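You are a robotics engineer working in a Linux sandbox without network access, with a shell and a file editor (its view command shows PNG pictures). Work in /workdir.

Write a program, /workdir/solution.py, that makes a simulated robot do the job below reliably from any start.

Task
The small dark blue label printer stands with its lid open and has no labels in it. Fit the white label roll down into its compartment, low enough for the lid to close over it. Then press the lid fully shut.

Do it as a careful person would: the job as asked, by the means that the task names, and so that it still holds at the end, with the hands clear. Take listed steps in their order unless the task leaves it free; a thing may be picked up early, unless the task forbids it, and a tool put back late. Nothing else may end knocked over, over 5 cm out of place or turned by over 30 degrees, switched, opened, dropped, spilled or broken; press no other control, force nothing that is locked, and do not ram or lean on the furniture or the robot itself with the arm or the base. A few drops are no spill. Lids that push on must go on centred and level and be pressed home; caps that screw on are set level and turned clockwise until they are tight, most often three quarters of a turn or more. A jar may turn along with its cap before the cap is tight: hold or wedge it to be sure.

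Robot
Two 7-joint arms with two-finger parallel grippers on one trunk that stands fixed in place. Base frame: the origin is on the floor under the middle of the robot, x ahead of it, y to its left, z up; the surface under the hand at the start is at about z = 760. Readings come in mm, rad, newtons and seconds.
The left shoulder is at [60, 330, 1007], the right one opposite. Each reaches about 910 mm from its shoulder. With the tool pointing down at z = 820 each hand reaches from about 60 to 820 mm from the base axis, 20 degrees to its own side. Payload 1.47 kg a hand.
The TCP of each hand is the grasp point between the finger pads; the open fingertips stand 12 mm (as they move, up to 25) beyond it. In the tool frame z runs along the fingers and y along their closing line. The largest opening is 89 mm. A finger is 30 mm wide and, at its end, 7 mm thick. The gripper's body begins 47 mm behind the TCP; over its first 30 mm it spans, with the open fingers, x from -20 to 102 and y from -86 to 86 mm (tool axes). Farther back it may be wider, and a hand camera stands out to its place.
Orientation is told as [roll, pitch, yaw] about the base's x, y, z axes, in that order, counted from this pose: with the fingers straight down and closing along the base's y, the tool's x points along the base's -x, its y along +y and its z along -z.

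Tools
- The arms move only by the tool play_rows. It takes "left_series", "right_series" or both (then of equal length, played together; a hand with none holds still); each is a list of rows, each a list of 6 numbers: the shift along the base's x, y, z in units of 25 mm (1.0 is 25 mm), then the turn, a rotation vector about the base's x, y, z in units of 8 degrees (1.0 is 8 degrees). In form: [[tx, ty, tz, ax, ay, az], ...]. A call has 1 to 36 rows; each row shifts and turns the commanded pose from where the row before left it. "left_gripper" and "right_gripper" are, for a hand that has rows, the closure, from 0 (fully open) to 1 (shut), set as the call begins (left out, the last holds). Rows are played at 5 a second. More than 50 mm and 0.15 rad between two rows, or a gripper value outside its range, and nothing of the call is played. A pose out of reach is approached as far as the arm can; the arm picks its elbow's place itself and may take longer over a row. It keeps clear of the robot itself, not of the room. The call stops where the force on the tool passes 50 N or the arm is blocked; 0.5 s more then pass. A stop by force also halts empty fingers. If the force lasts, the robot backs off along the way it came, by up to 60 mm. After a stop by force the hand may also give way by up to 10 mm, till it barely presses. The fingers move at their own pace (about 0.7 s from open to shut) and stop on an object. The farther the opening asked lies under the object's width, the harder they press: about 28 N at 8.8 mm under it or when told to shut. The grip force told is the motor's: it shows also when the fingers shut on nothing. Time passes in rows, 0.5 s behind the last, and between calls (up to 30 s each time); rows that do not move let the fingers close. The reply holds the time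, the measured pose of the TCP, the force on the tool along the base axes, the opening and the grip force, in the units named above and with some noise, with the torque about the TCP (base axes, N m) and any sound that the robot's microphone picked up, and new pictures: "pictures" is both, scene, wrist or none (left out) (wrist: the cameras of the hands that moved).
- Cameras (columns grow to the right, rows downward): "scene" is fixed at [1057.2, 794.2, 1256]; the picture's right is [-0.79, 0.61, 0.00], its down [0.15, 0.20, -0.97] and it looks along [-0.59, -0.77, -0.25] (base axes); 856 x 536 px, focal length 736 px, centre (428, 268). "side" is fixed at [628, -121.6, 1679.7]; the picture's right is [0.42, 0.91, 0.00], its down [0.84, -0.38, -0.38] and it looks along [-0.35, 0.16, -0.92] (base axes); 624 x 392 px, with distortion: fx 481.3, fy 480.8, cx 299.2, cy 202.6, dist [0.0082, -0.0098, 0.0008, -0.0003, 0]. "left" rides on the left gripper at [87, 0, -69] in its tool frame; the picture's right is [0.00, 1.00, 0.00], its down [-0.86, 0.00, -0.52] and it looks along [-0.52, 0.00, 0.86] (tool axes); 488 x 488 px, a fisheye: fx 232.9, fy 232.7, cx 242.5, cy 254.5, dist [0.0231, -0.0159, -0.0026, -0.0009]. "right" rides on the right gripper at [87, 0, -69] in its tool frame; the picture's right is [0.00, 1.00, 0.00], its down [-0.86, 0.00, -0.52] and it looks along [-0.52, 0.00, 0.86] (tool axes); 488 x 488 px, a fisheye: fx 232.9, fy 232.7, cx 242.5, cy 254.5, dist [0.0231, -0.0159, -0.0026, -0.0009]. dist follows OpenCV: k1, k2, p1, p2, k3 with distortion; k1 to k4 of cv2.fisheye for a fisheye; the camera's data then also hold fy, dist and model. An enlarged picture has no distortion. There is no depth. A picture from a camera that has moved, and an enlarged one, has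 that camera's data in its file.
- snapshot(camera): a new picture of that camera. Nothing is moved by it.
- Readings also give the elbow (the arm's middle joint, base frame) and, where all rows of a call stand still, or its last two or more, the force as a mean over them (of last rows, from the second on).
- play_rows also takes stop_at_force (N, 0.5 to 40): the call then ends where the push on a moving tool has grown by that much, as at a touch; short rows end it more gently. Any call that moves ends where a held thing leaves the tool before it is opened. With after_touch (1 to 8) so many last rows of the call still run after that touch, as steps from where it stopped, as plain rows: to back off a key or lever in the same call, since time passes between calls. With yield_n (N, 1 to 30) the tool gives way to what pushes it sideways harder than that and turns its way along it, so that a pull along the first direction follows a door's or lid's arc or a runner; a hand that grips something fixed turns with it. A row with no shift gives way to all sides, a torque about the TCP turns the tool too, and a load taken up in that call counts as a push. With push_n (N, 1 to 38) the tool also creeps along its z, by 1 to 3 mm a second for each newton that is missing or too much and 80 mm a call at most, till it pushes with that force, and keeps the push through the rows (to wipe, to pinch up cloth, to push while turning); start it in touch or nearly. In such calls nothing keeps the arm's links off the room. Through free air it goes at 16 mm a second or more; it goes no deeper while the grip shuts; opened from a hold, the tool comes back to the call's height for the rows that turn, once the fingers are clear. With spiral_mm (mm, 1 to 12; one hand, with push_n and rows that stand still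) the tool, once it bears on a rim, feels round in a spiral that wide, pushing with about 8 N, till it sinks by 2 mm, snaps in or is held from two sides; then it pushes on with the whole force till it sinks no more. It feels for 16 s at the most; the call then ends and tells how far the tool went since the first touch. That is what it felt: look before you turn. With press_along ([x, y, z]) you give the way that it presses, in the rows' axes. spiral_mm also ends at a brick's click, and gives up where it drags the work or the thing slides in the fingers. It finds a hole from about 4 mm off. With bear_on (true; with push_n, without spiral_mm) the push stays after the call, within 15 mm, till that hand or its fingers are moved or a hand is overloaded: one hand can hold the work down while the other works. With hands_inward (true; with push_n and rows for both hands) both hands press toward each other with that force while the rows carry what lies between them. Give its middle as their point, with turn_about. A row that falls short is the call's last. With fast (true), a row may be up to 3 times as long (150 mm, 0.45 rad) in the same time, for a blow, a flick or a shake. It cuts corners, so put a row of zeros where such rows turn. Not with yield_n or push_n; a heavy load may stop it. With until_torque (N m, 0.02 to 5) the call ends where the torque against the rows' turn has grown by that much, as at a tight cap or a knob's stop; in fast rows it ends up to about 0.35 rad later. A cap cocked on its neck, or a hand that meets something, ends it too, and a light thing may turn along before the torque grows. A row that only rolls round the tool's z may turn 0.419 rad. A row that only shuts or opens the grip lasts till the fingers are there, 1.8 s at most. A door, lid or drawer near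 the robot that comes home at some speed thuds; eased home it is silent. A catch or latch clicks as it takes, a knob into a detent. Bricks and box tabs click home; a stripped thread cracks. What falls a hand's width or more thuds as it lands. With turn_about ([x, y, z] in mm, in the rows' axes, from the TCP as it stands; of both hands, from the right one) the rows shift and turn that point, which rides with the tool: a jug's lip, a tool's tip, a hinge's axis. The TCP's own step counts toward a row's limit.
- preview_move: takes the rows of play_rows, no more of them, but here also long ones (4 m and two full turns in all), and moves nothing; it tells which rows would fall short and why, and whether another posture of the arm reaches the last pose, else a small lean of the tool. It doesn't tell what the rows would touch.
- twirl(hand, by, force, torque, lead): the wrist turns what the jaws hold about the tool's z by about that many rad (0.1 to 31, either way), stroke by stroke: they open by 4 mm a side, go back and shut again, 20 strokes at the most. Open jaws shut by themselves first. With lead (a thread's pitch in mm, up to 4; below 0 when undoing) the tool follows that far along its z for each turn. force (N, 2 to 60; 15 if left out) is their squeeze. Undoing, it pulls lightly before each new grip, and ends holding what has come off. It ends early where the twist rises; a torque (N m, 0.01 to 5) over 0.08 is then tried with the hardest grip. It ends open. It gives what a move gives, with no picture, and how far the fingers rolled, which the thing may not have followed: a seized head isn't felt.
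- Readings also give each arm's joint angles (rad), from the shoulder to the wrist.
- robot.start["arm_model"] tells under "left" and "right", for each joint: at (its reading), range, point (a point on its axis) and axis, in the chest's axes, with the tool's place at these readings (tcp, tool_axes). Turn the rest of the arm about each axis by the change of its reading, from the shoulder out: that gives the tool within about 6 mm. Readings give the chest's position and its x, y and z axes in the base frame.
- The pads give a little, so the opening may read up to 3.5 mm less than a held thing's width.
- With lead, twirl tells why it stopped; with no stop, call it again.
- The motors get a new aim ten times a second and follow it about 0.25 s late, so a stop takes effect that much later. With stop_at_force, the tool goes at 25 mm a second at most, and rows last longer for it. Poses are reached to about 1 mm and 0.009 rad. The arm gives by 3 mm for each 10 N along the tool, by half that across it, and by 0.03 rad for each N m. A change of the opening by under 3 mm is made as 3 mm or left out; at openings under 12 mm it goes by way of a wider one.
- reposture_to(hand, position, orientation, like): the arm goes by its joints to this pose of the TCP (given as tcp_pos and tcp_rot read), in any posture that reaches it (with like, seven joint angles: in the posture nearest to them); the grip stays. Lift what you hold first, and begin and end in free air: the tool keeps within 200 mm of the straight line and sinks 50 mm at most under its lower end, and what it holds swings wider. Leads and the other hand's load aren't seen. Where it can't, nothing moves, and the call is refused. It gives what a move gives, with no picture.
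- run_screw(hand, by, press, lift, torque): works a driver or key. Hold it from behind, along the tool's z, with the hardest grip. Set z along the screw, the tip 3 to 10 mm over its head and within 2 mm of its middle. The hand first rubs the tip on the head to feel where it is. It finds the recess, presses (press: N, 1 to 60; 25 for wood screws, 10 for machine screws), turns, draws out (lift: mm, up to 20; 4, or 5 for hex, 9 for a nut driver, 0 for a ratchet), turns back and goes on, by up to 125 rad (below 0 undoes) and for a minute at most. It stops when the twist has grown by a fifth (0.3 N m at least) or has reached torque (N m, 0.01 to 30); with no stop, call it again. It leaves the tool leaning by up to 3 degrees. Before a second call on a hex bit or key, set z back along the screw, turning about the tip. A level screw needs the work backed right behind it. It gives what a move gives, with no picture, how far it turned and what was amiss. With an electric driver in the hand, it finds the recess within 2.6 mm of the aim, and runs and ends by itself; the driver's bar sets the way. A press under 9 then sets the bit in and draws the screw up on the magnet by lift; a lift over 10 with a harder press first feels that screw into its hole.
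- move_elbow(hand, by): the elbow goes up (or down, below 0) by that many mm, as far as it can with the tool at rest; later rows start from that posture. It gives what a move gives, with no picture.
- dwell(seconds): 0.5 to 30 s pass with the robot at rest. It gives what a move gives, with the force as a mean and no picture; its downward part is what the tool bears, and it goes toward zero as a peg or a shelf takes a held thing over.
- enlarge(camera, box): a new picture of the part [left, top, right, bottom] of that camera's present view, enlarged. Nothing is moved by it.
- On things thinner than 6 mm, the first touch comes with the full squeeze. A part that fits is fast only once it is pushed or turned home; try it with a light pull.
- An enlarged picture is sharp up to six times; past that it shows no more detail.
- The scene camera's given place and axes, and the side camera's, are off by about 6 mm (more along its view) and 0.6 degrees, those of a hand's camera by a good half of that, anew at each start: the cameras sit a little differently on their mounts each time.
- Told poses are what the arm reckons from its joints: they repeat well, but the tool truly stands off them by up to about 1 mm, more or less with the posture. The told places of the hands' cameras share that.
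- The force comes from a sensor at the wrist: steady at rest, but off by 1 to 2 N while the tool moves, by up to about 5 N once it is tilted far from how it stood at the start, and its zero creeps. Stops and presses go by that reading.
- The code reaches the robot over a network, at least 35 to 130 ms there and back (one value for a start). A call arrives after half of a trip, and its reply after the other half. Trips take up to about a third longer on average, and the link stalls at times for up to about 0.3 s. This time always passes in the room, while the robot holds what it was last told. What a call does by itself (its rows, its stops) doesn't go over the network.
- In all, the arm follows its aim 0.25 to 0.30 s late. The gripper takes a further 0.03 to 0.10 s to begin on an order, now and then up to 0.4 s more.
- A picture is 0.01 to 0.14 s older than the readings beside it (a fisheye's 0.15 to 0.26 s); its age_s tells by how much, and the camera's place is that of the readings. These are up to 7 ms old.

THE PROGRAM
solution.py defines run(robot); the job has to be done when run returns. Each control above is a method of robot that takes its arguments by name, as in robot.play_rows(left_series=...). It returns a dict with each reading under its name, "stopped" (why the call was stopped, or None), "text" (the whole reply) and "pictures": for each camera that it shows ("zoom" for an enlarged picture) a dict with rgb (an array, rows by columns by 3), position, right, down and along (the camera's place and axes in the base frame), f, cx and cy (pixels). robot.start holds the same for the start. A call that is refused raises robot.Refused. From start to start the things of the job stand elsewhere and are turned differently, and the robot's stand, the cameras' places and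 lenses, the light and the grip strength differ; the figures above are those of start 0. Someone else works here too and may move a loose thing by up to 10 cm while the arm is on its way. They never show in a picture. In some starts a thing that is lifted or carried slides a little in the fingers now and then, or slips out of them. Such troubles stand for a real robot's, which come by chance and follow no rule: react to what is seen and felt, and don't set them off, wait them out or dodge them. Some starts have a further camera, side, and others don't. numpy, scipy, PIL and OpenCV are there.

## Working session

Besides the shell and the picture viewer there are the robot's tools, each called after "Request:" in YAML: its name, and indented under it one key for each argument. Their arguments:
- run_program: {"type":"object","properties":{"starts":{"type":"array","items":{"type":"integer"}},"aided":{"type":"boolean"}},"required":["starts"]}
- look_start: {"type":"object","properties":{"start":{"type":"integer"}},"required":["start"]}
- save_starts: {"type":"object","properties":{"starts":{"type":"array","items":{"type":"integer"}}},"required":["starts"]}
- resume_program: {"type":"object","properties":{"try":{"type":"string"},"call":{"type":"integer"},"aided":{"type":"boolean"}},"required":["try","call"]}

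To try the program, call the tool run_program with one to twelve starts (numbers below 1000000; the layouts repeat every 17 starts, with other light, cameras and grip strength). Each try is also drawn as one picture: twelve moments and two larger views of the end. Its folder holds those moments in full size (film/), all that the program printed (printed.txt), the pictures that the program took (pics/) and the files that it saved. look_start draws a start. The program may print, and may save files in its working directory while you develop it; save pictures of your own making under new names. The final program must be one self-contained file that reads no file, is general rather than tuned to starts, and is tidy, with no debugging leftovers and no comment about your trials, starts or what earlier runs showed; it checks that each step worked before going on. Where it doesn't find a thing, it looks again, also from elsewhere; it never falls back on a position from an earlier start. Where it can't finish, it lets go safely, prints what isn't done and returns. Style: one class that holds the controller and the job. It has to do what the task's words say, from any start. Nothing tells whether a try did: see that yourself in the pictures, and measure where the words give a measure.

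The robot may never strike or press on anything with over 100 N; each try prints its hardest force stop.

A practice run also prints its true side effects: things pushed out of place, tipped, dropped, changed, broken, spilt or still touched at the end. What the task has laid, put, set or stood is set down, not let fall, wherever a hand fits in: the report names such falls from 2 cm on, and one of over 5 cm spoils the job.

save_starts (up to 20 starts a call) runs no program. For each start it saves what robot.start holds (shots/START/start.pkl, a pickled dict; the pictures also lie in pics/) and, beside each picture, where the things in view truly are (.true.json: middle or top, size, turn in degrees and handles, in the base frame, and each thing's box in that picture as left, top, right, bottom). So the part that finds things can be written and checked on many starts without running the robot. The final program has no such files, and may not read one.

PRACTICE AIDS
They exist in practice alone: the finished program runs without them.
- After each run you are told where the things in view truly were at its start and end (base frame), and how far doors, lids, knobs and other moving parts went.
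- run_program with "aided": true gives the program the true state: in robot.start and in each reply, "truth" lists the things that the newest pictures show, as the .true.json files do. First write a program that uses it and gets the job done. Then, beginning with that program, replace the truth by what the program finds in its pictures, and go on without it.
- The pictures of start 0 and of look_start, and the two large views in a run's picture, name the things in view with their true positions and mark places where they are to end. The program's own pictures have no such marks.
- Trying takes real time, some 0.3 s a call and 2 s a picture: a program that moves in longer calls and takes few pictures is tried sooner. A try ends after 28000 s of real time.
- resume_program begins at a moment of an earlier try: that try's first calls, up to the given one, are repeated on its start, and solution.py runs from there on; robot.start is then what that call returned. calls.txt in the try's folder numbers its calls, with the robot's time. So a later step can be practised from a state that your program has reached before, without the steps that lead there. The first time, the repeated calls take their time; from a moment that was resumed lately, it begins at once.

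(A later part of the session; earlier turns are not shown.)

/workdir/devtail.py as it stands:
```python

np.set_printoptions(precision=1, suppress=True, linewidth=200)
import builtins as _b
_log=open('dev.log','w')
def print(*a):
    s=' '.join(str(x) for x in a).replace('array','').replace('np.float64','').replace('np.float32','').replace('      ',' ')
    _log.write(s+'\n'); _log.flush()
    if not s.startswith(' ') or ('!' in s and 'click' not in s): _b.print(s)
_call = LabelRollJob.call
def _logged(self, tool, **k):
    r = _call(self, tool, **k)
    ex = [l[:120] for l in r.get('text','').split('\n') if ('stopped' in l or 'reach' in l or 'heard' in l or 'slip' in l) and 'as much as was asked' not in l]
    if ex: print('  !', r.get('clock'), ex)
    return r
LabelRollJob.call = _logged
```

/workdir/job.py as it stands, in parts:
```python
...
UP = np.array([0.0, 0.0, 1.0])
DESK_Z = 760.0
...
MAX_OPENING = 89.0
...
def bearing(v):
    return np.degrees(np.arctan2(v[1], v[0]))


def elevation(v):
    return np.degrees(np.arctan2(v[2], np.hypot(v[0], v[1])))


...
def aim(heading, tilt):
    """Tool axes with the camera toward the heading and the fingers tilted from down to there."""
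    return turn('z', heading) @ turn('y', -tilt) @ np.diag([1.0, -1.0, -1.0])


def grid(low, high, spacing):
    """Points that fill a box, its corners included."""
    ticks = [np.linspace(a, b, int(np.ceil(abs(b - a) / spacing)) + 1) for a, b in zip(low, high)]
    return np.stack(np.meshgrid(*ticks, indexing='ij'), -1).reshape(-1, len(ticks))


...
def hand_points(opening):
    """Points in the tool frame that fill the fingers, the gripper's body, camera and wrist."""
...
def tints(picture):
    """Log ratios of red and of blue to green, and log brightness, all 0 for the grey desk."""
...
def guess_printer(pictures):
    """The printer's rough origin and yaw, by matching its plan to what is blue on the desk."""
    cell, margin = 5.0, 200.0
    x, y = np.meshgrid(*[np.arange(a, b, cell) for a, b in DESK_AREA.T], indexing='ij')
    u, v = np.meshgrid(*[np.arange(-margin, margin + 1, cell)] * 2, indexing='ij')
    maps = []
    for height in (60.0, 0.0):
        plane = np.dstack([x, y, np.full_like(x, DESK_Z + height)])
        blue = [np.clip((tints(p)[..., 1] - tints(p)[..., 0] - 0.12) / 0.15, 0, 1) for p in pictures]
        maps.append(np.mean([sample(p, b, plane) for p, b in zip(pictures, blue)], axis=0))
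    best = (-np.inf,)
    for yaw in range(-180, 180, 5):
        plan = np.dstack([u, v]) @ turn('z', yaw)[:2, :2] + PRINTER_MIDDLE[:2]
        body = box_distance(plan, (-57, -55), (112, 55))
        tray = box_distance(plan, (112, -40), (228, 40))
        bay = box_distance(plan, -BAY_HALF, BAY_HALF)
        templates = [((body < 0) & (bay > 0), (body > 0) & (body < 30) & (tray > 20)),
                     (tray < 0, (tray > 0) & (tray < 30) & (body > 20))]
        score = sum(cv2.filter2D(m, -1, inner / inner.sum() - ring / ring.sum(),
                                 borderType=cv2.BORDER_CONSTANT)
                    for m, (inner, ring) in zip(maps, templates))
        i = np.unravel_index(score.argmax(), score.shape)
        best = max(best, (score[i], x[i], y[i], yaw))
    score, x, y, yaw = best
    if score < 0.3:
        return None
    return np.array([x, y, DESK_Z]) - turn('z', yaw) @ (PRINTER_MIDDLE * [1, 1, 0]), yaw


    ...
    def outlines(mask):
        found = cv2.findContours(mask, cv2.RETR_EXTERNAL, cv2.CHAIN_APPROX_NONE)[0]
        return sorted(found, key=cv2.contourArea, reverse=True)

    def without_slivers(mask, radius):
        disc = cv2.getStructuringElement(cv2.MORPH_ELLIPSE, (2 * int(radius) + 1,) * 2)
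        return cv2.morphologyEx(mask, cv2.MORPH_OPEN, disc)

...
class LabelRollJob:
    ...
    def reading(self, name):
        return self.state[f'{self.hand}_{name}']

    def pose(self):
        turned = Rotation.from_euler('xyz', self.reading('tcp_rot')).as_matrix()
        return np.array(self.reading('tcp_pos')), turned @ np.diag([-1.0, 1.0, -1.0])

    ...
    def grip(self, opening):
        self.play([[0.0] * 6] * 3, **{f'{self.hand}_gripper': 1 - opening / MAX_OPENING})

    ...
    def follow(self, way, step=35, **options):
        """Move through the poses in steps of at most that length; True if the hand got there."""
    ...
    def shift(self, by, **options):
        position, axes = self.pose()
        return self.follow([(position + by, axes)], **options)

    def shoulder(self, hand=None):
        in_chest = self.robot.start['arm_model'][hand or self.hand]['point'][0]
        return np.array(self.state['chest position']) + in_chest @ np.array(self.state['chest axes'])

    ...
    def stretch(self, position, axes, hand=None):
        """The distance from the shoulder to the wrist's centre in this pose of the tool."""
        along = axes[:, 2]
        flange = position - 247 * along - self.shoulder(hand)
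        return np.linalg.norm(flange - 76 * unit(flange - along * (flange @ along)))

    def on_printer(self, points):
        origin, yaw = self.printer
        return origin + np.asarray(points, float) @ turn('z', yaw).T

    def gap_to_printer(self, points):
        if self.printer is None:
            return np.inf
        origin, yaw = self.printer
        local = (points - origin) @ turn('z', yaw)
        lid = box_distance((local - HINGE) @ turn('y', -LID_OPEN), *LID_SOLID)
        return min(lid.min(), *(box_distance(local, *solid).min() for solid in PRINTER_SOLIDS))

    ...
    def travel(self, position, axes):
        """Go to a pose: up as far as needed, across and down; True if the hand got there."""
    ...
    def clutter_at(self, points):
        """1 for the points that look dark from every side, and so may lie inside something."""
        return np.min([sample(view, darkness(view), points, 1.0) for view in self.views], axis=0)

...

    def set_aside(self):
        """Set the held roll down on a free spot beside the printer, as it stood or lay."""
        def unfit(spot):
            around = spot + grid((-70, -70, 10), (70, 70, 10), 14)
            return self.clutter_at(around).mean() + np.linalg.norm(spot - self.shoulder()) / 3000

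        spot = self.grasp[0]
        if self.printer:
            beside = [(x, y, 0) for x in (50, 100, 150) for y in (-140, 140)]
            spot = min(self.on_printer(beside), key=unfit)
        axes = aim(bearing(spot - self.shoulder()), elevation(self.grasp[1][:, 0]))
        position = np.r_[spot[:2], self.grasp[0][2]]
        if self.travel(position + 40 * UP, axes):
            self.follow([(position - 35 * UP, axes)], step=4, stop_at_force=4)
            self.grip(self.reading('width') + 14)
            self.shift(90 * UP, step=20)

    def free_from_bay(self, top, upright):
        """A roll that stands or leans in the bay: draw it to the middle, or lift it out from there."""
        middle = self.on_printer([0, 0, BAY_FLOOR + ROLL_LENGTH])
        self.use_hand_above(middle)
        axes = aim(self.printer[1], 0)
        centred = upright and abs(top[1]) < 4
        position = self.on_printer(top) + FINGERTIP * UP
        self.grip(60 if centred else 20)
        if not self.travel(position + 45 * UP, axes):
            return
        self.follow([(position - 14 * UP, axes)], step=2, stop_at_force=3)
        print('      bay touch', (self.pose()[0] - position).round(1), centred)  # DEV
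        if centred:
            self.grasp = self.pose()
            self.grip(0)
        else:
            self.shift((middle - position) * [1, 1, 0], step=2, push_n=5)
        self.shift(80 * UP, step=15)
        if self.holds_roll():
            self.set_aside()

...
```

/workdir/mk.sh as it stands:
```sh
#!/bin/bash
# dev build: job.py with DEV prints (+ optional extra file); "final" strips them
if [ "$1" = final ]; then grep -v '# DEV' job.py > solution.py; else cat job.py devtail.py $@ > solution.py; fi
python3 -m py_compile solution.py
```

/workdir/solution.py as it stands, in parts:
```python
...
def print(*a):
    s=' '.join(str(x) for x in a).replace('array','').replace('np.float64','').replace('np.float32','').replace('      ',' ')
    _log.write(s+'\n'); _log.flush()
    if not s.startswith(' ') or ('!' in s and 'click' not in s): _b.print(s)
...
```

Request:
run_program:
  starts: [7,0,6,3]
  aided: true

```text
start 7: the program ran to its end; ended at 126 s after 61 calls; force stops 0; side effects: none; picture: runs/018_start7/film.png
truly, at the start (base frame, mm): label roll middle [515.0, 165.0, 788.0], turned 0.0 degrees; label printer roll bay top [463.0, -30.0, 775.0], turned 90.0 degrees; label printer cover middle [377.0, -30.0, 887.0], turned to 105.0 degrees (shut 0.0, open 105.0); card scanner plug middle [345.0, -210.0, 805.0], turned 90.0 degrees; label printer plug middle [345.0, 110.0, 805.0], turned 90.0 degrees; label printer print key middle [548.0, -15.0, 823.0], slid to -0.0 (shut 0.0, open 2.0); label printer middle [547.0, -30.0, 795.0], turned 90.0 degrees; label printer cord middle [381.0, 55.0, 768.0]; copier plug middle [345.0, -380.0, 805.0], turned 90.0 degrees; tablet dock middle [480.0, 350.0, 787.0], turned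 90.0 degrees; tablet dock contact pins middle [460.0, 350.0, 774.0], slid to -0.0 (shut 0.0, open 3.0); card scanner cord middle [587.0, -202.0, 764.0]
truly, at the end (base frame, mm): label roll middle [455.0, -33.0, 799.0], turned -176.0 degrees; label printer roll bay top [463.0, -30.0, 775.0], turned 90.0 degrees; label printer cover middle [462.0, -30.0, 842.0], turned to -0.0 degrees (shut 0.0, open 105.0); label printer print key middle [548.0, -15.0, 823.0], slid to -0.0 (shut 0.0, open 2.0); label printer middle [548.0, -30.0, 795.0], turned 90.0 degrees; card scanner cord middle [587.0, -202.0, 764.0]; label printer cord middle [381.0, 55.0, 768.0]; card scanner plug middle [345.0, -210.0, 805.0], turned 90.0 degrees; label printer plug middle [345.0, 110.0, 805.0], turned 90.0 degrees; copier plug middle [345.0, -380.0, 805.0], turned 90.0 degrees; card scanner middle [852.0, -90.0, 796.0], turned 90.0 degrees; tablet dock plug middle [345.0, 480.0, 805.0], turned 90.0 degrees; card scanner scan key middle [878.0, -88.0, 823.0], slid to -0.0 (shut 0.0, open 2.0); copier cord middle [490.0, -423.0, 767.0]; tablet dock middle [480.0, 350.0, 787.0], turned 90.0 degrees; tablet dock contact pins middle [460.0, 350.0, 774.0], slid to -0.0 (shut 0.0, open 3.0)
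truly, parts that move: label printer cover turns from 0 (shut) to 105 (open) degrees: 105 at the start, -0 to 105 on the way, -0 at the end; label printer print key slides from 0 (shut) to 2 (open) mm: -0 at the start, -0 to -0 on the way, -0 at the end; tablet dock contact pins slides from 0 (shut) to 3 (open) mm: -0 at the start, -0 to -0 on the way, -0 at the end; card scanner scan key slides from 0 (shut) to 2 (open) mm: -0 at the start, -0 to -0 on the way, -0 at the end
layout 7 [('put', 60, -110, 29, -45, 45), ('right',)]
found 17.2 [519. 163. 790.] [0. 0. 1.]
  ! 37.3 ['stopped in row 13 (left hand): the arm was blocked (hand on something outside); the commanded pose is now the measured o']
put 41.6 [535.0, -143.0, 788.0] tilt 0 yaw -44.0
found 57.2 [ 536. -145.  786.] [ 0. -0.  1.]
after lay_in 88.4 [455.0, -33.0, 799.0] tilt 90 yaw -176.0
Done: the roll lies in its bay and the lid is latched.

start 0: the program ran to its end; ended at 134 s after 61 calls; force stops 0; side effects: none; picture: runs/018_start0/film.png
truly, at the start (base frame, mm): label roll middle [561.0, 22.0, 788.0], turned -47.0 degrees; label printer roll bay top [513.0, -80.0, 775.0], turned 90.0 degrees; label printer cover middle [427.0, -80.0, 887.0], turned to 105.0 degrees (shut 0.0, open 105.0); card scanner plug middle [395.0, -260.0, 805.0], turned 90.0 degrees; label printer plug middle [395.0, 60.0, 805.0], turned 90.0 degrees; label printer middle [598.0, -80.0, 795.0], turned 90.0 degrees; label printer print key middle [598.0, -65.0, 823.0], slid to -0.0 (shut 0.0, open 2.0); label printer cord middle [431.0, 5.0, 768.0]; copier plug middle [395.0, -430.0, 805.0], turned 90.0 degrees; tablet dock middle [530.0, 300.0, 787.0], turned 90.0 degrees; tablet dock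 contact pins middle [510.0, 300.0, 774.0], slid to -0.0 (shut 0.0, open 3.0)
truly, at the end (base frame, mm): label roll middle [506.0, -84.0, 799.0], turned -176.0 degrees; label printer roll bay top [511.0, -80.0, 775.0], turned 90.0 degrees; label printer cover middle [510.0, -80.0, 842.0], turned to -0.0 degrees (shut 0.0, open 105.0); label printer print key middle [596.0, -65.0, 823.0], slid to -0.0 (shut 0.0, open 2.0); label printer middle [596.0, -80.0, 795.0], turned 90.0 degrees; card scanner cord middle [637.0, -252.0, 764.0]; label printer cord middle [431.0, 5.0, 768.0]; card scanner plug middle [395.0, -260.0, 805.0], turned 90.0 degrees; label printer plug middle [395.0, 60.0, 805.0], turned 90.0 degrees; tablet dock plug middle [395.0, 430.0, 805.0], turned 90.0 degrees; copier plug middle [395.0, -430.0, 805.0], turned 90.0 degrees; card scanner middle [903.0, -140.0, 796.0], turned 90.0 degrees; card scanner scan key middle [928.0, -138.0, 823.0], slid to -0.0 (shut 0.0, open 2.0); copier cord middle [540.0, -472.0, 767.0]; tablet dock cord middle [438.0, 392.0, 767.0]; expired licence middle [870.0, 100.0, 760.0], turned 85.0 degrees
truly, parts that move: label printer cover turns from 0 (shut) to 105 (open) degrees: 105 at the start, -0 to 105 on the way, -0 at the end; label printer print key slides from 0 (shut) to 2 (open) mm: -0 at the start, -0 to -0 on the way, -0 at the end; tablet dock contact pins slides from 0 (shut) to 3 (open) mm: -0 at the start, -0 to -0 on the way, -0 at the end; card scanner scan key slides from 0 (shut) to 2 (open) mm: -0 at the start, -0 to -0 on the way, -0 at the end
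layout 0 [('put', 150, -105, 29, -40, 45), ('right',)]
found 17.9 [559.  21. 792.] [0. 0. 1.]
put 44.2 [657.0, -184.0, 788.0] tilt 0 yaw -13.0
found 60.9 [ 657. -178.  785.] [ 0. -0.  1.]
after lay_in 95.4 [506.0, -84.0, 799.0] tilt 90 yaw -176.0
Done: the roll lies in its bay and the lid is latched.

start 6: the program ran to its end; ended at 128 s after 61 calls; force stops 0; side effects: none; picture: runs/018_start6/film.png
truly, at the start (base frame, mm): label roll middle [671.0, 194.0, 788.0], turned -138.0 degrees; label printer roll bay top [463.0, -30.0, 775.0], turned 90.0 degrees; label printer cover middle [377.0, -30.0, 887.0], turned to 105.0 degrees (shut 0.0, open 105.0); label printer plug middle [345.0, 110.0, 805.0], turned 90.0 degrees; card scanner plug middle [345.0, -210.0, 805.0], turned 90.0 degrees; label printer cord middle [381.0, 55.0, 768.0]; tablet dock middle [480.0, 350.0, 787.0], turned 90.0 degrees; tablet dock contact pins middle [460.0, 350.0, 774.0], slid to -0.0 (shut 0.0, open 3.0); label printer print key middle [548.0, -15.0, 823.0], slid to -0.0 (shut 0.0, open 2.0); label printer middle [548.0, -30.0, 795.0], turned 90.0 degrees; tablet dock plug middle [345.0, 480.0, 805.0], turned 90.0 degrees; copier plug middle [345.0, -380.0, 805.0], turned 90.0 degrees
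truly, at the end (base frame, mm): label roll middle [457.0, -32.0, 799.0], turned -177.0 degrees; label printer cover middle [462.0, -30.0, 842.0], turned to -0.0 degrees (shut 0.0, open 105.0); label printer print key middle [548.0, -15.0, 823.0], slid to -0.0 (shut 0.0, open 2.0); label printer middle [548.0, -30.0, 795.0], turned 90.0 degrees; card scanner cord middle [587.0, -202.0, 764.0]; label printer cord middle [381.0, 55.0, 768.0]; card scanner plug middle [345.0, -210.0, 805.0], turned 90.0 degrees; label printer plug middle [345.0, 110.0, 805.0], turned 90.0 degrees; card scanner middle [853.0, -90.0, 796.0], turned 90.0 degrees; copier plug middle [345.0, -380.0, 805.0], turned 90.0 degrees; tablet dock plug middle [345.0, 480.0, 805.0], turned 90.0 degrees; card scanner scan key middle [878.0, -88.0, 823.0], slid to -0.0 (shut 0.0, open 2.0); copier cord middle [490.0, -422.0, 767.0]; tablet dock middle [480.0, 350.0, 787.0], turned 90.0 degrees; tablet dock contact pins middle [460.0, 350.0, 774.0], slid to -0.0 (shut 0.0, open 3.0); tablet dock cord middle [388.0, 442.0, 767.0]
truly, parts that move: label printer cover turns from 0 (shut) to 105 (open) degrees: 105 at the start, -0 to 105 on the way, -0 at the end; tablet dock contact pins slides from 0 (shut) to 3 (open) mm: -0 at the start, -0 to -0 on the way, -0 at the end; label printer print key slides from 0 (shut) to 2 (open) mm: -0 at the start, -0 to -0 on the way, -0 at the end; card scanner scan key slides from 0 (shut) to 2 (open) mm: -0 at the start, -0 to -0 on the way, -0 at the end; copier lid turns from 0 (shut) to 70 (open) degrees: -0 at the start, -0 to -0 on the way, -0 at the end
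layout 6 [('put', 80, -300, 29, -55, 45), ('right',)]
found 17.7 [669. 193. 787.] [-0. -0.  1.]
put 43.8 [540.0, -331.0, 788.0] tilt 0 yaw -173.0
found 61.0 [ 544. -330.  790.] [-0.  0.  1.]
after lay_in 90.3 [457.0, -32.0, 799.0] tilt 90 yaw -177.0
Done: the roll lies in its bay and the lid is latched.

start 3: the program ran to its end; ended at 129 s after 68 calls; force stops 0; side effects: none; picture: runs/018_start3/film.png
truly, at the start (base frame, mm): label roll middle [685.0, 253.0, 788.0], turned 94.0 degrees; label printer roll bay top [563.0, -130.0, 775.0], turned 90.0 degrees; label printer cover middle [477.0, -130.0, 887.0], turned to 105.0 degrees (shut 0.0, open 105.0); card scanner plug middle [445.0, -310.0, 805.0], turned 90.0 degrees; copier plug middle [445.0, -480.0, 805.0], turned 90.0 degrees; label printer plug middle [445.0, 10.0, 805.0], turned 90.0 degrees; label printer middle [648.0, -130.0, 795.0], turned 90.0 degrees; label printer cord middle [481.0, -45.0, 768.0]; label printer print key middle [648.0, -115.0, 823.0], slid to -0.0 (shut 0.0, open 2.0); tablet dock plug middle [445.0, 380.0, 805.0], turned 90.0 degrees; tablet dock middle [580.0, 250.0, 787.0], turned 90.0 degrees; tablet dock contact pins middle [560.0, 250.0, 774.0], slid to -0.0 (shut 0.0, open 3.0); tablet dock cord middle [488.0, 342.0, 767.0]
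truly, at the end (base frame, mm): label roll middle [559.0, -129.0, 799.0], turned 0.0 degrees; label printer roll bay top [563.0, -130.0, 775.0], turned 90.0 degrees; label printer cover middle [562.0, -130.0, 842.0], turned to -0.0 degrees (shut 0.0, open 105.0); label printer print key middle [648.0, -115.0, 823.0], slid to -0.0 (shut 0.0, open 2.0); label printer middle [648.0, -130.0, 795.0], turned 90.0 degrees; card scanner cord middle [687.0, -302.0, 764.0]; label printer cord middle [481.0, -45.0, 768.0]; card scanner plug middle [445.0, -310.0, 805.0], turned 90.0 degrees; label printer plug middle [445.0, 10.0, 805.0], turned 90.0 degrees; copier plug middle [445.0, -480.0, 805.0], turned 90.0 degrees; card scanner middle [953.0, -190.0, 796.0], turned 90.0 degrees; tablet dock plug middle [445.0, 380.0, 805.0], turned 90.0 degrees; card scanner scan key middle [978.0, -188.0, 823.0], slid to -0.0 (shut 0.0, open 2.0); copier cord middle [590.0, -522.0, 767.0]; expired licence middle [920.0, 50.0, 760.0], turned 85.0 degrees; tablet dock cord middle [488.0, 342.0, 767.0]
truly, parts that move: label printer cover turns from 0 (shut) to 105 (open) degrees: 105 at the start, -0 to 105 on the way, -0 at the end; label printer print key slides from 0 (shut) to 2 (open) mm: -0 at the start, -0 to -0 on the way, -0 at the end; tablet dock contact pins slides from 0 (shut) to 3 (open) mm: -0 at the start, -0 to -0 on the way, -0 at the end; card scanner scan key slides from 0 (shut) to 2 (open) mm: -0 at the start, -0 to -0 on the way, -0 at the end
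layout 3 [('slip', 0.6)]
found 18.2 [687. 256. 789.] [-0.  0.  1.]
drop at [622.  63. 909.]
  ! 36.6 ['heard: thud']
fell 38.3 [657.0, 54.0, 784.0] tilt 90 yaw 130.0
after lay_in 38.3 [657.0, 54.0, 784.0] tilt 90 yaw 130.0
found 57.2 [659.  55. 783.] [-0.8 -0.6  0. ]
after lay_in 87.8 [559.0, -129.0, 799.0] tilt 90 yaw 0.0
Done: the roll lies in its bay and the lid is latched.
```

```bash
cd /workdir && python3 - <<'EOF'
s=open('job.py').read()
a=s.index('    def set_aside'); b=s.index('    def free_from_bay')
s=s[:a]+'''    def set_aside(self):
        """Set the held roll down as it stood or lay, on a free spot beside the printer."""
        def unfit(pose):
            around = pose[0] * [1, 1, 0] + grid((-70, -70, DESK_Z + 10), (70, 70, DESK_Z + 10), 14)
            cramped = self.gap_to_printer(pose[0] + hand_points(MAX_OPENING) @ pose[1].T) < 20
            return self.clutter_at(around).mean() + cramped + self.stretch(*pose) / 3000

        position, axes = self.grasp
        if self.printer:
            spots = self.on_printer([(x, y, 0) for x in (50, 100, 150) for y in (-140, 140)])
            position, axes = min(((np.r_[spot[:2], position[2]],
                                   aim(bearing(spot - self.shoulder()), elevation(axes[:, 0])))
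                                  for spot in spots), key=unfit)
        if self.travel(position + 40 * UP, axes):
            self.follow([(position - 35 * UP, axes)], step=4, stop_at_force=4)
            self.grip(self.reading('width') + 14)
            self.shift(90 * UP, step=20)

'''+s[b:]
open('job.py','w').write(s)
EOF
./mk.sh final; wc solution.py; awk 'length>100{print FILENAME": "FNR": "length}' solution.py; python3 -m pyflakes solution.py 2>&1 | head; python3 - <<'EOF'
import re
s=open('/workdir/solution.py').read()
names=set(re.findall(r'def (\w+)',s))|set(re.findall(r'\b([A-Z][A-Z_]{2,})\b',s))
print([n for n in names if len(re.findall(r'\b'+n+r'\b',s))<2])
EOF
```

```text
  852  4991 41597 solution.py
solution.py: 172: 101
solution.py: 277: 104
solution.py: 280: 105
solution.py: 415: 101
solution.py: 538: 101
solution.py: 544: 101
solution.py: 557: 103
solution.py: 630: 101
solution.py: 680: 101
solution.py: 712: 103
solution.py: 734: 103
python3.13: No module named pyflakes
['TCP', 'RETR_EXTERNAL', 'CHAIN_APPROX_NONE', 'MORPH_OPEN', 'BORDER_CONSTANT', '__init__', 'INTER_LINEAR', 'MORPH_ELLIPSE']
```

```bash
cd /workdir && for n in 172 277 280 415 538 544 557 630 680 712 734; do sed -n "${n}p" solution.py; done
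```

```text
        blue = [np.clip((tints(p)[..., 1] - tints(p)[..., 0] - 0.12) / 0.15, 0, 1) for p in pictures]
        face = without_slivers(face, 0.3 * cv2.distanceTransform(np.pad(face, 1), cv2.DIST_L2, 3).max())
        cores = [c for c in outlines(face & ~yellow)[:1] if 0.04 < cv2.contourArea(c) / face.sum() < 0.3]
        return np.array(self.state['chest position']) + in_chest @ np.array(self.state['chest axes'])
        """The roll's centre and axis, confirmed from close by; the search begins in the pictures."""
                if any(np.linalg.norm(centre - c) < 30 and abs(axis @ a) > 0.9 for c, a in mistaken):
        """Look for the roll from close by, for a lying one from either end; None if it isn't there."""
            cost += sum(15 * np.exp(-np.linalg.norm(p - position) / 60) * (a[:, 1] @ axes[:, 1]) ** 8
            held = (centre - position) @ axes, axis @ axes * np.copysign(1, axis @ axes @ [1, 0, -1])
        """A roll that stands or leans in the bay: draw it to the middle, or lift it out from there."""
        """The hand's pose with the roll across the bay's floor, as flat as the arm allows, or None."""
```

```bash
cd /workdir && python3 - <<'EOF'
s=open('job.py').read()
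def rep(a,b):
    global s
    assert s.count(a)==1,a
    s=s.replace(a,b)
rep('''    maps = []
    for height in (60.0, 0.0):
        plane = np.dstack([x, y, np.full_like(x, DESK_Z + height)])
        blue = [np.clip((tints(p)[..., 1] - tints(p)[..., 0] - 0.12) / 0.15, 0, 1) for p in pictures]
''','''    blue = [np.clip((tints(p)[..., 1] - tints(p)[..., 0] - 0.12) / 0.15, 0, 1) for p in pictures]
    maps = []
    for height in (60.0, 0.0):
        plane = np.dstack([x, y, np.full_like(x, DESK_Z + height)])
''')
rep('''        face = without_slivers(face, 0.3 * cv2.distanceTransform(np.pad(face, 1), cv2.DIST_L2, 3).max())
''','''        thickness = cv2.distanceTransform(np.pad(face, 1), cv2.DIST_L2, 3).max()
        face = without_slivers(face, 0.3 * thickness)
''')
rep('''        cores = [c for c in outlines(face & ~yellow)[:1] if 0.04 < cv2.contourArea(c) / face.sum() < 0.3]
''','''        cores = [hole for hole in outlines(face & ~yellow)[:1]
                 if 0.04 < cv2.contourArea(hole) / face.sum() < 0.3]
''')
rep("return np.array(self.state['chest position']) + in_chest @ np.array(self.state['chest axes'])","return self.state['chest position'] + in_chest @ np.array(self.state['chest axes'])")
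rep("The roll's centre and axis, confirmed from close by; the search begins in the pictures.","The roll's centre and axis, seen from close by; the search begins in the pictures.")
rep('''                if any(np.linalg.norm(centre - c) < 30 and abs(axis @ a) > 0.9 for c, a in mistaken):
''','''                if any(np.linalg.norm(centre - place) < 30 and abs(axis @ along) > 0.9
                       for place, along in mistaken):
''')
rep("Look for the roll from close by, for a lying one from either end; None if it isn't there.","Look for the roll from close by, for a lying one from either end; None if not there.")
rep('''            cost += sum(15 * np.exp(-np.linalg.norm(p - position) / 60) * (a[:, 1] @ axes[:, 1]) ** 8
                        for p, a in self.bad_grasps)
''','''            for bad_position, bad_axes in self.bad_grasps:
                nearness = np.exp(-np.linalg.norm(bad_position - position) / 60)
                cost += 15 * nearness * (bad_axes[:, 1] @ axes[:, 1]) ** 8
''')
rep('''            held = (centre - position) @ axes, axis @ axes * np.copysign(1, axis @ axes @ [1, 0, -1])
''','''            toward_camera = np.copysign(1, axis @ axes @ [1, 0, -1])
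            held = (centre - position) @ axes, toward_camera * axis @ axes
''')
rep("A roll that stands or leans in the bay: draw it to the middle, or lift it out from there.","Draw a roll that stands or leans in the bay to the middle, or lift it out from there.")
rep("The hand's pose with the roll across the bay's floor, as flat as the arm allows, or None.","The hand's pose with the roll across the bay's floor, as flat as can be, or None.")
open('job.py','w').write(s)
EOF
./mk.sh final; awk 'length>100{print FILENAME": "FNR": "length}' solution.py; sed -n '598,735p' solution.py
cat > tmp/scen.py <<'EOF'
SCEN={1:[('slip',.85)],3:[('put',30,120,28,-30,-30),('nudge',0,-60)]}
EOF
./mk.sh fault.py tmp/scen.py
```

```text
        """The printer's lamp lights once the lid is latched over a roll."""
        patch = self.on_printer(grid(LAMP - [12, 10, 0], LAMP + [12, 10, 0], 0.7))
        red, blue, light = sample(picture, tints(picture), patch).T
        lit = (light > -0.5) & (red < -0.08) & (red + blue < -0.12)
        return lit.sum() >= 5

    # ------------------------------------------------------------------ picking the roll up

    def plan_grasp(self, centre, axis):
        """The best grasp as (hand, position, axes, opening).

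        It goes across the roll. A lying roll that is hemmed in is taken by its ends instead.
        """
        if stands(axis):
            point = centre + 8 * UP
            depth = 18
            options = [(self.printer[1] + heading, tilt, 2 * ROLL_RADIUS, abs(tilt - 45) / 10)
                       for heading in range(0, 360, 15) for tilt in (35, 45, 55)]
        else:
            point, depth = centre, 16
            options = [(bearing(axis) + heading, tilt, 2 * ROLL_RADIUS, abs(tilt + 10) / 10)
                       for heading in (0, 180) for tilt in (-28, -15, 0, 15, 28)]
            options += [(bearing(axis) + heading, tilt, ROLL_LENGTH, 9 + abs(tilt) / 10)
                        for heading in (90, 270) for tilt in (-30, 0, 30)]
        plans = []
        for (heading, tilt, span, cost), slack in itertools.product(options, (28, 13)):
            axes = aim(heading, tilt)
            position = point - depth * axes[:, 2]
            points = position + hand_points(span + slack) @ axes.T
            gap = self.gap_to_printer(points)
            if gap < 2:
                continue
            low = points[points[:, 2] < DESK_Z + CLUTTER_HEIGHT + 20]
            cost += max(18 - gap, 0) / 2 + (28 - slack) / 12
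            cost += self.clutter_at(low) @ np.maximum(DESK_Z + CLUTTER_HEIGHT - low[:, 2], 0) / 100
            for bad_position, bad_axes in self.bad_grasps:
                nearness = np.exp(-np.linalg.norm(bad_position - position) / 60)
                cost += 15 * nearness * (bad_axes[:, 1] @ axes[:, 1]) ** 8
            for hand in HANDS:
                twist = abs(wrap(heading - self.arm_bearing(position, axes, hand)))
                stretch = max(self.stretch(position + lift * UP, axes, hand) for lift in (0, 120))
                if twist < 160 and stretch < MAX_REACH:
                    awkward = (twist / 90) ** 2 + (0 if hand == self.hand else 12)
                    plans.append((cost + awkward, hand, position, axes, span + slack))
        if not plans:
            raise RuntimeError('the label roll lies where neither hand can grip it')
        return min(plans, key=lambda plan: plan[0])[1:]

    def sees_face(self, centre, axis):
        """Whether an end face of a roll there is turned enough toward the hand's camera."""
        position, axes = self.pose()
        to_camera = position + axes @ CAMERA_MOUNT - centre
        return abs(to_camera @ axis) - ROLL_LENGTH / 2 > 0.25 * np.linalg.norm(to_camera)

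    def approach(self, centre, axis):
        """Hover over the roll, after it if it was moved; gives the grasp and the roll, or None."""
        for _ in range(4):
            hand, position, axes, opening = self.plan_grasp(centre, axis)
            self.use_hand(hand)
            self.grip(opening)
            if not self.travel(position + 75 * UP, axes):
                self.bad_grasps.append((position, axes))
                return None
            rolls = spot_rolls(self.look()) if self.sees_face(centre, axis) else []
            near = [roll[1:] for roll in rolls if np.linalg.norm(roll[1] - centre) < 150]
            if not near:
                # The faces of a lying roll may be hidden or in the shade; an upright one is gone.
                return None if stands(axis) else (position, axes, centre, axis)
            moved, same_way = near[0][0] - centre, abs(near[0][1] @ axis) > 0.99
            centre, axis = near[0]
            if np.linalg.norm(moved) < 10 and same_way:
                return position + moved, axes, centre, axis
        return None

    def pick_up(self, centre, axis):
        """Grip the roll; gives its centre and axis in the tool frame, or None if that failed."""
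        found = self.approach(centre, axis)
        if found is None:
            return None
        position, axes, centre, axis = found
        opening, held = self.reading('width'), None
        self.follow([(position + 70 * UP, axes)])
        self.follow([(position, axes)], step=5, stop_at_force=5)
        if self.pose()[0][2] > position[2] + 5:
            self.bad_grasps.append((position, axes))
        else:
            toward_camera = np.copysign(1, axis @ axes @ [1, 0, -1])
            held = (centre - position) @ axes, toward_camera * axis @ axes
            if self.sees_face(centre, axis):
                seen = self.measure_held_roll(self.look(), held) or (None if stands(axis) else held)
                held = seen if seen and np.linalg.norm(seen[0] - held[0]) < 11 else None
        if held:
            self.grip(0)
            if self.holds_roll():
                self.grasp = position, axes
                return held[0] * [1, 0, 1], held[1]
            self.grip(opening)
        self.follow([(position + 75 * UP, axes)], step=20)
        return None

    def set_aside(self):
        """Set the held roll down as it stood or lay, on a free spot beside the printer."""
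        def unfit(pose):
            around = pose[0] * [1, 1, 0] + grid((-70, -70, DESK_Z + 10), (70, 70, DESK_Z + 10), 14)
            cramped = self.gap_to_printer(pose[0] + hand_points(MAX_OPENING) @ pose[1].T) < 20
            return self.clutter_at(around).mean() + cramped + self.stretch(*pose) / 3000

        position, axes = self.grasp
        if self.printer:
            spots = self.on_printer([(x, y, 0) for x in (50, 100, 150) for y in (-140, 140)])
            position, axes = min(((np.r_[spot[:2], position[2]],
                                   aim(bearing(spot - self.shoulder()), elevation(axes[:, 0])))
                                  for spot in spots), key=unfit)
        if self.travel(position + 40 * UP, axes):
            self.follow([(position - 35 * UP, axes)], step=4, stop_at_force=4)
            self.grip(self.reading('width') + 14)
            self.shift(90 * UP, step=20)

    def free_from_bay(self, top, upright):
        """Draw a roll that stands or leans in the bay to the middle, or lift it out from there."""
        middle = self.on_printer([0, 0, BAY_FLOOR + ROLL_LENGTH])
        self.use_hand_above(middle)
        axes = aim(self.printer[1], 0)
        centred = upright and abs(top[1]) < 4
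        position = self.on_printer(top) + FINGERTIP * UP
        self.grip(60 if centred else 20)
        if not self.travel(position + 45 * UP, axes):
            return
        self.follow([(position - 14 * UP, axes)], step=2, stop_at_force=3)
        if centred:
            self.grasp = self.pose()
            self.grip(0)
        else:
            self.shift((middle - position) * [1, 1, 0], step=2, push_n=5)
        self.shift(80 * UP, step=15)
        if self.holds_roll():
            self.set_aside()
```

Request:
run_program:
  starts: [1,3]
  aided: true

```text
start 1: the program ran to its end; ended at 169 s after 88 calls; force stops 0; side effects: none; picture: runs/019_start1/film.png
truly, at the start (base frame, mm): label roll middle [581.0, 173.0, 788.0], turned 93.0 degrees; label printer roll bay top [513.0, -30.0, 775.0], turned 90.0 degrees; label printer cover middle [427.0, -30.0, 887.0], turned to 105.0 degrees (shut 0.0, open 105.0); label printer plug middle [395.0, 110.0, 805.0], turned 90.0 degrees; label printer cord middle [431.0, 55.0, 768.0]; card scanner plug middle [395.0, -210.0, 805.0], turned 90.0 degrees; label printer print key middle [598.0, -15.0, 823.0], slid to -0.0 (shut 0.0, open 2.0); label printer middle [597.0, -30.0, 795.0], turned 90.0 degrees; tablet dock middle [530.0, 350.0, 787.0], turned 90.0 degrees; tablet dock contact pins middle [510.0, 350.0, 774.0], slid to -0.0 (shut 0.0, open 3.0); copier plug middle [395.0, -380.0, 805.0], turned 90.0 degrees
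truly, at the end (base frame, mm): label printer cover middle [512.0, -30.0, 842.0], turned to -0.0 degrees (shut 0.0, open 105.0); label printer print key middle [598.0, -15.0, 823.0], slid to -0.0 (shut 0.0, open 2.0); label printer middle [597.0, -30.0, 795.0], turned 90.0 degrees; label printer cord middle [431.0, 55.0, 768.0]; label printer plug middle [395.0, 110.0, 805.0], turned 90.0 degrees; card scanner cord middle [637.0, -202.0, 764.0]; card scanner plug middle [395.0, -210.0, 805.0], turned 90.0 degrees; copier plug middle [395.0, -380.0, 805.0], turned 90.0 degrees; card scanner middle [902.0, -90.0, 796.0], turned 90.0 degrees; card scanner scan key middle [928.0, -88.0, 823.0], slid to -0.0 (shut 0.0, open 2.0); expired licence middle [870.0, 150.0, 760.0], turned 85.0 degrees; banded bundle of forms middle [150.0, -670.0, 992.0], turned 90.0 degrees; tablet dock middle [530.0, 350.0, 787.0], turned 90.0 degrees; tablet dock contact pins middle [510.0, 350.0, 774.0], slid to -0.0 (shut 0.0, open 3.0); copier cord middle [540.0, -423.0, 767.0]
truly, parts that move: label printer cover turns from 0 (shut) to 105 (open) degrees: 105 at the start, -0 to 105 on the way, -0 at the end; label printer print key slides from 0 (shut) to 2 (open) mm: -0 at the start, -0 to -0 on the way, -0 at the end; tablet dock contact pins slides from 0 (shut) to 3 (open) mm: -0 at the start, -0 to -0 on the way, -0 at the end; card scanner scan key slides from 0 (shut) to 2 (open) mm: -0 at the start, -0 to -0 on the way, -0 at the end
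layout 1 [('slip', 0.85)]
found 17.1 [582. 174. 787.] [-0.  0.  1.]
drop at [529.  17. 909.]
fell 37.9 [516.0, -44.0, 803.0] tilt 0 yaw 164.0
after lay_in 37.9 [516.0, -44.0, 803.0] tilt 0 yaw 164.0
found 102.7 [562. 112. 788.] [0. 0. 1.]
after lay_in 132.4 [513.0, -28.0, 799.0] tilt 90 yaw -3.0
Done: the roll lies in its bay and the lid is latched.

start 3: the program ran to its end; ended at 141 s after 71 calls; force stops 0; side effects: none; picture: runs/019_start3/film.png
truly, at the start (base frame, mm): label roll middle [685.0, 253.0, 788.0], turned 94.0 degrees; label printer roll bay top [563.0, -130.0, 775.0], turned 90.0 degrees; label printer cover middle [477.0, -130.0, 887.0], turned to 105.0 degrees (shut 0.0, open 105.0); card scanner plug middle [445.0, -310.0, 805.0], turned 90.0 degrees; copier plug middle [445.0, -480.0, 805.0], turned 90.0 degrees; label printer plug middle [445.0, 10.0, 805.0], turned 90.0 degrees; label printer middle [648.0, -130.0, 795.0], turned 90.0 degrees; label printer cord middle [481.0, -45.0, 768.0]; label printer print key middle [648.0, -115.0, 823.0], slid to -0.0 (shut 0.0, open 2.0); tablet dock plug middle [445.0, 380.0, 805.0], turned 90.0 degrees; tablet dock middle [580.0, 250.0, 787.0], turned 90.0 degrees; tablet dock contact pins middle [560.0, 250.0, 774.0], slid to -0.0 (shut 0.0, open 3.0); tablet dock cord middle [488.0, 342.0, 767.0]
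truly, at the end (base frame, mm): label roll middle [564.0, -130.0, 799.0], turned 179.0 degrees; label printer roll bay top [563.0, -130.0, 775.0], turned 90.0 degrees; label printer cover middle [562.0, -130.0, 842.0], turned to -0.0 degrees (shut 0.0, open 105.0); label printer print key middle [649.0, -115.0, 823.0], slid to -0.0 (shut 0.0, open 2.0); label printer middle [648.0, -130.0, 795.0], turned 90.0 degrees; card scanner cord middle [687.0, -302.0, 764.0]; label printer cord middle [481.0, -45.0, 768.0]; card scanner plug middle [445.0, -310.0, 805.0], turned 90.0 degrees; label printer plug middle [445.0, 10.0, 805.0], turned 90.0 degrees; card scanner middle [953.0, -190.0, 796.0], turned 90.0 degrees; copier plug middle [445.0, -480.0, 805.0], turned 90.0 degrees; tablet dock plug middle [445.0, 380.0, 805.0], turned 90.0 degrees; card scanner scan key middle [978.0, -188.0, 823.0], slid to -0.0 (shut 0.0, open 2.0); copier cord middle [590.0, -522.0, 767.0]; expired licence middle [920.0, 50.0, 760.0], turned 85.0 degrees; tablet dock cord middle [488.0, 342.0, 767.0]
truly, parts that move: label printer cover turns from 0 (shut) to 105 (open) degrees: 105 at the start, -0 to 105 on the way, -0 at the end; label printer print key slides from 0 (shut) to 2 (open) mm: -0 at the start, -0 to -0 on the way, -0 at the end; tablet dock contact pins slides from 0 (shut) to 3 (open) mm: -0 at the start, -0 to -0 on the way, -0 at the end; card scanner scan key slides from 0 (shut) to 2 (open) mm: -0 at the start, -0 to -0 on the way, -0 at the end
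layout 3 [('put', 30, 120, 28, -30, -30), ('nudge', 0, -60)]
found 18.1 [687. 256. 789.] [-0.  0.  1.]
  ! 35.2 ['left hand out of reach, approached as far as the arm can: row 15 (row 15: the arm is stretched; short by 15.0 mm and 0.0']
  ! 36.2 ['left hand out of reach, approached as far as the arm can: row 2 (row 2: the arm is stretched; short by 4.0 mm and 0.0 ra']
  ! 38.5 ['left hand out of reach, approached as far as the arm can: row 1 (row 1: the arm is stretched; short by 9.0 mm and 0.0 ra']
put 38.5 [627.0, 34.0, 784.0] tilt 90 yaw 58.0
nudged 58.7 [599.0, -22.0, 784.0] tilt 90 yaw -122.0
found 74.3 [603. -21. 785.] [-0.8  0.5  0. ]
after lay_in 99.8 [564.0, -130.0, 799.0] tilt 90 yaw 179.0
Done: the roll lies in its bay and the lid is latched.
```

```bash
cd /workdir && ./mk.sh final && cp solution.py tmp/final_v3.py && wc -l solution.py && echo "leftovers:" && grep -nE "DEV|truth|Fault|SCEN|open\(|imread|pickle|imwrite" solution.py; echo "prints/classes:"; grep -nE "print\(|^class |^import|^from" solution.py; sed -n '736,870p' solution.py
```

```text
857 solution.py
leftovers:
prints/classes:
8:import itertools
10:import cv2
11:import numpy as np
12:from scipy.optimize import least_squares
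13:from scipy.spatial.transform import Rotation
356:class LabelRollJob:
849:            print('Done: the roll lies in its bay and the lid is latched.')
851:            print(f'Not done: {left_to_do} ({trouble}).')
    # ------------------------------------------------------------------ laying it in

    def plan_placing(self, held):
        """The hand's pose with the roll across the bay's floor, as flat as can be, or None."""
        centre, axis = held
        rise = np.degrees(np.arctan2(-axis[2], axis[0]))
        plans = []
        for side, tilt in itertools.product((1, -1), range(-PLACE_TILT, PLACE_TILT + 1, 5)):
            slant = np.radians(rise + tilt)
            height = BAY_FLOOR + ROLL_RADIUS * np.cos(slant) + ROLL_LENGTH / 2 * abs(np.sin(slant))
            axes = turn('z', self.printer[1]) @ turn('y', PLACE_LEAN) @ aim(90 * side, tilt)
            position = self.on_printer([-2, -10 * side * np.sin(slant), height]) - axes @ centre
            twist = abs(wrap(bearing(axes[:, 0]) - self.arm_bearing(position, axes)))
            stretch = self.stretch(position + 80 * UP, axes)
            if abs(slant) < 0.7 and abs(axis[1]) < 0.5 and twist < 160 and stretch < MAX_REACH:
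                plans.append((abs(slant) + stretch / 1000 + twist / 2000, position, axes))
        return min(plans, key=lambda plan: plan[0])[1:] if plans else None

    def lay_in(self, held):
        """Carry the roll to the bay and set it down there, unless it is lost on the way."""
        for _ in range(6):
            rough = self.plan_placing(held)
            if rough is None:
                break
            above = turn('z', self.printer[1]) @ [7, 0, 72]
            arrived = self.travel(rough[0] + above, rough[1])
            if not self.holds_roll():
                return
            if not arrived:
                continue
            # The roll and the printer in one picture: the camera's own error drops out.
            picture = self.look()
            centre, axis = self.measure_held_roll(picture, held) or held
            held = centre * [1, 0, 1], axis
            measured = fit_printer(picture, *self.printer)
            if measured is None:
                self.survey_printer()
                continue
            self.printer = measured[0] - centre[1] * self.pose()[1][:, 1], measured[1]
            fine = self.plan_placing(held)
            if not fine or np.linalg.norm(fine[0] - rough[0]) > 15 \
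                    or fine[1][:, 0] @ rough[1][:, 0] < 0.95:
                continue
            position, axes = fine
            self.follow([(position + above, axes)], step=10)
            self.follow([(position - above / 4, axes)], step=3, stop_at_force=4)
            seated = self.pose()[0][2] < position[2] + 17
            if seated and self.holds_roll():
                self.grip(2 * ROLL_RADIUS + 6)
            self.follow([(position + above, axes)], step=12)
            if not self.holds_roll():
                return
        self.set_aside()

    def load_roll(self):
        pictures = list(self.views)
        self.printer = guess_printer(pictures)
        guesses = [roll for picture in pictures for roll in spot_rolls(picture)]
        on_right = guesses and min(guesses, key=lambda roll: roll[0])[1][1] < 0
        self.use_hand('right' if on_right else 'left')
        for _ in range(10):
            picture = self.survey_printer()
            white, yellow = self.bay_contents(picture)
            if len(white) > 300 and len(yellow) < 0.4 * len(white):
                return
            if len(yellow) > 120:
                self.free_from_bay(yellow.mean(0), upright=len(yellow) > 300)
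            else:
                held = self.pick_up(*self.find_roll(pictures + [picture]))
                if held:
                    self.lay_in(held)
            pictures = []
        raise RuntimeError('the label roll could not be laid into its bay')

    # ------------------------------------------------------------------ shutting the lid

    def press_lid(self, force):
        """Sweep the lid forward with the shut fingers, then press it down by its front."""
        press = self.on_printer(LID_PRESS_POINT) + FINGERTIP * UP
        self.use_hand_above(self.on_printer(LID_PRESS_POINT))
        facing = bearing(press - self.shoulder())
        heading = min(self.printer[1] + np.array([90, -90]), key=lambda h: abs(wrap(h - facing)))
        axes = aim(heading, 0)
        arc = [HINGE + 104 * direction(0, angle) for angle in range(120, 20, -19)]
        way = [(self.on_printer(tip) + FINGERTIP * UP, axes)
               for tip in [HINGE + [-72, 0, 150], HINGE + [-70, 0, 100]] + arc]
        self.grip(0)
        if not self.travel(*way[0]):
            return
        if self.follow(way[1:] + [(press + 20 * UP, axes)], step=6, stop_at_force=12):
            self.follow([(press - 19 * UP, axes)], step=2, stop_at_force=5)
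            if self.state['stopped'] and self.pose()[0][2] < press[2] + 16:
                self.play([[0.0] * 6] * 8, push_n=force)
        self.shift(70 * UP, step=20)

    def shut_lid(self):
        for force in (22, 38, 38):
            self.press_lid(force)
            picture = self.look_down_from(self.on_printer(LAMP + [-10, 15, 220]))
            if self.lamp_is_green(picture):
                return
            self.printer = guess_printer([picture]) or self.printer
            self.printer = fit_printer(picture, *self.printer) or self.printer
            if self.lamp_is_green(picture):
                return
        raise RuntimeError("the printer's lamp does not show the lid latched")

    def run(self):
        left_to_do = 'the roll is not loaded and the lid is not shut'
        try:
            self.load_roll()
            left_to_do = 'the lid is not shut'
            self.shut_lid()
            print('Done: the roll lies in its bay and the lid is latched.')
        except (RuntimeError, ValueError, self.robot.Refused) as trouble:
            print(f'Not done: {left_to_do} ({trouble}).')
            if self.hand and self.holds_roll():
                self.set_aside()


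def run(robot):
    LabelRollJob(robot).run()
```

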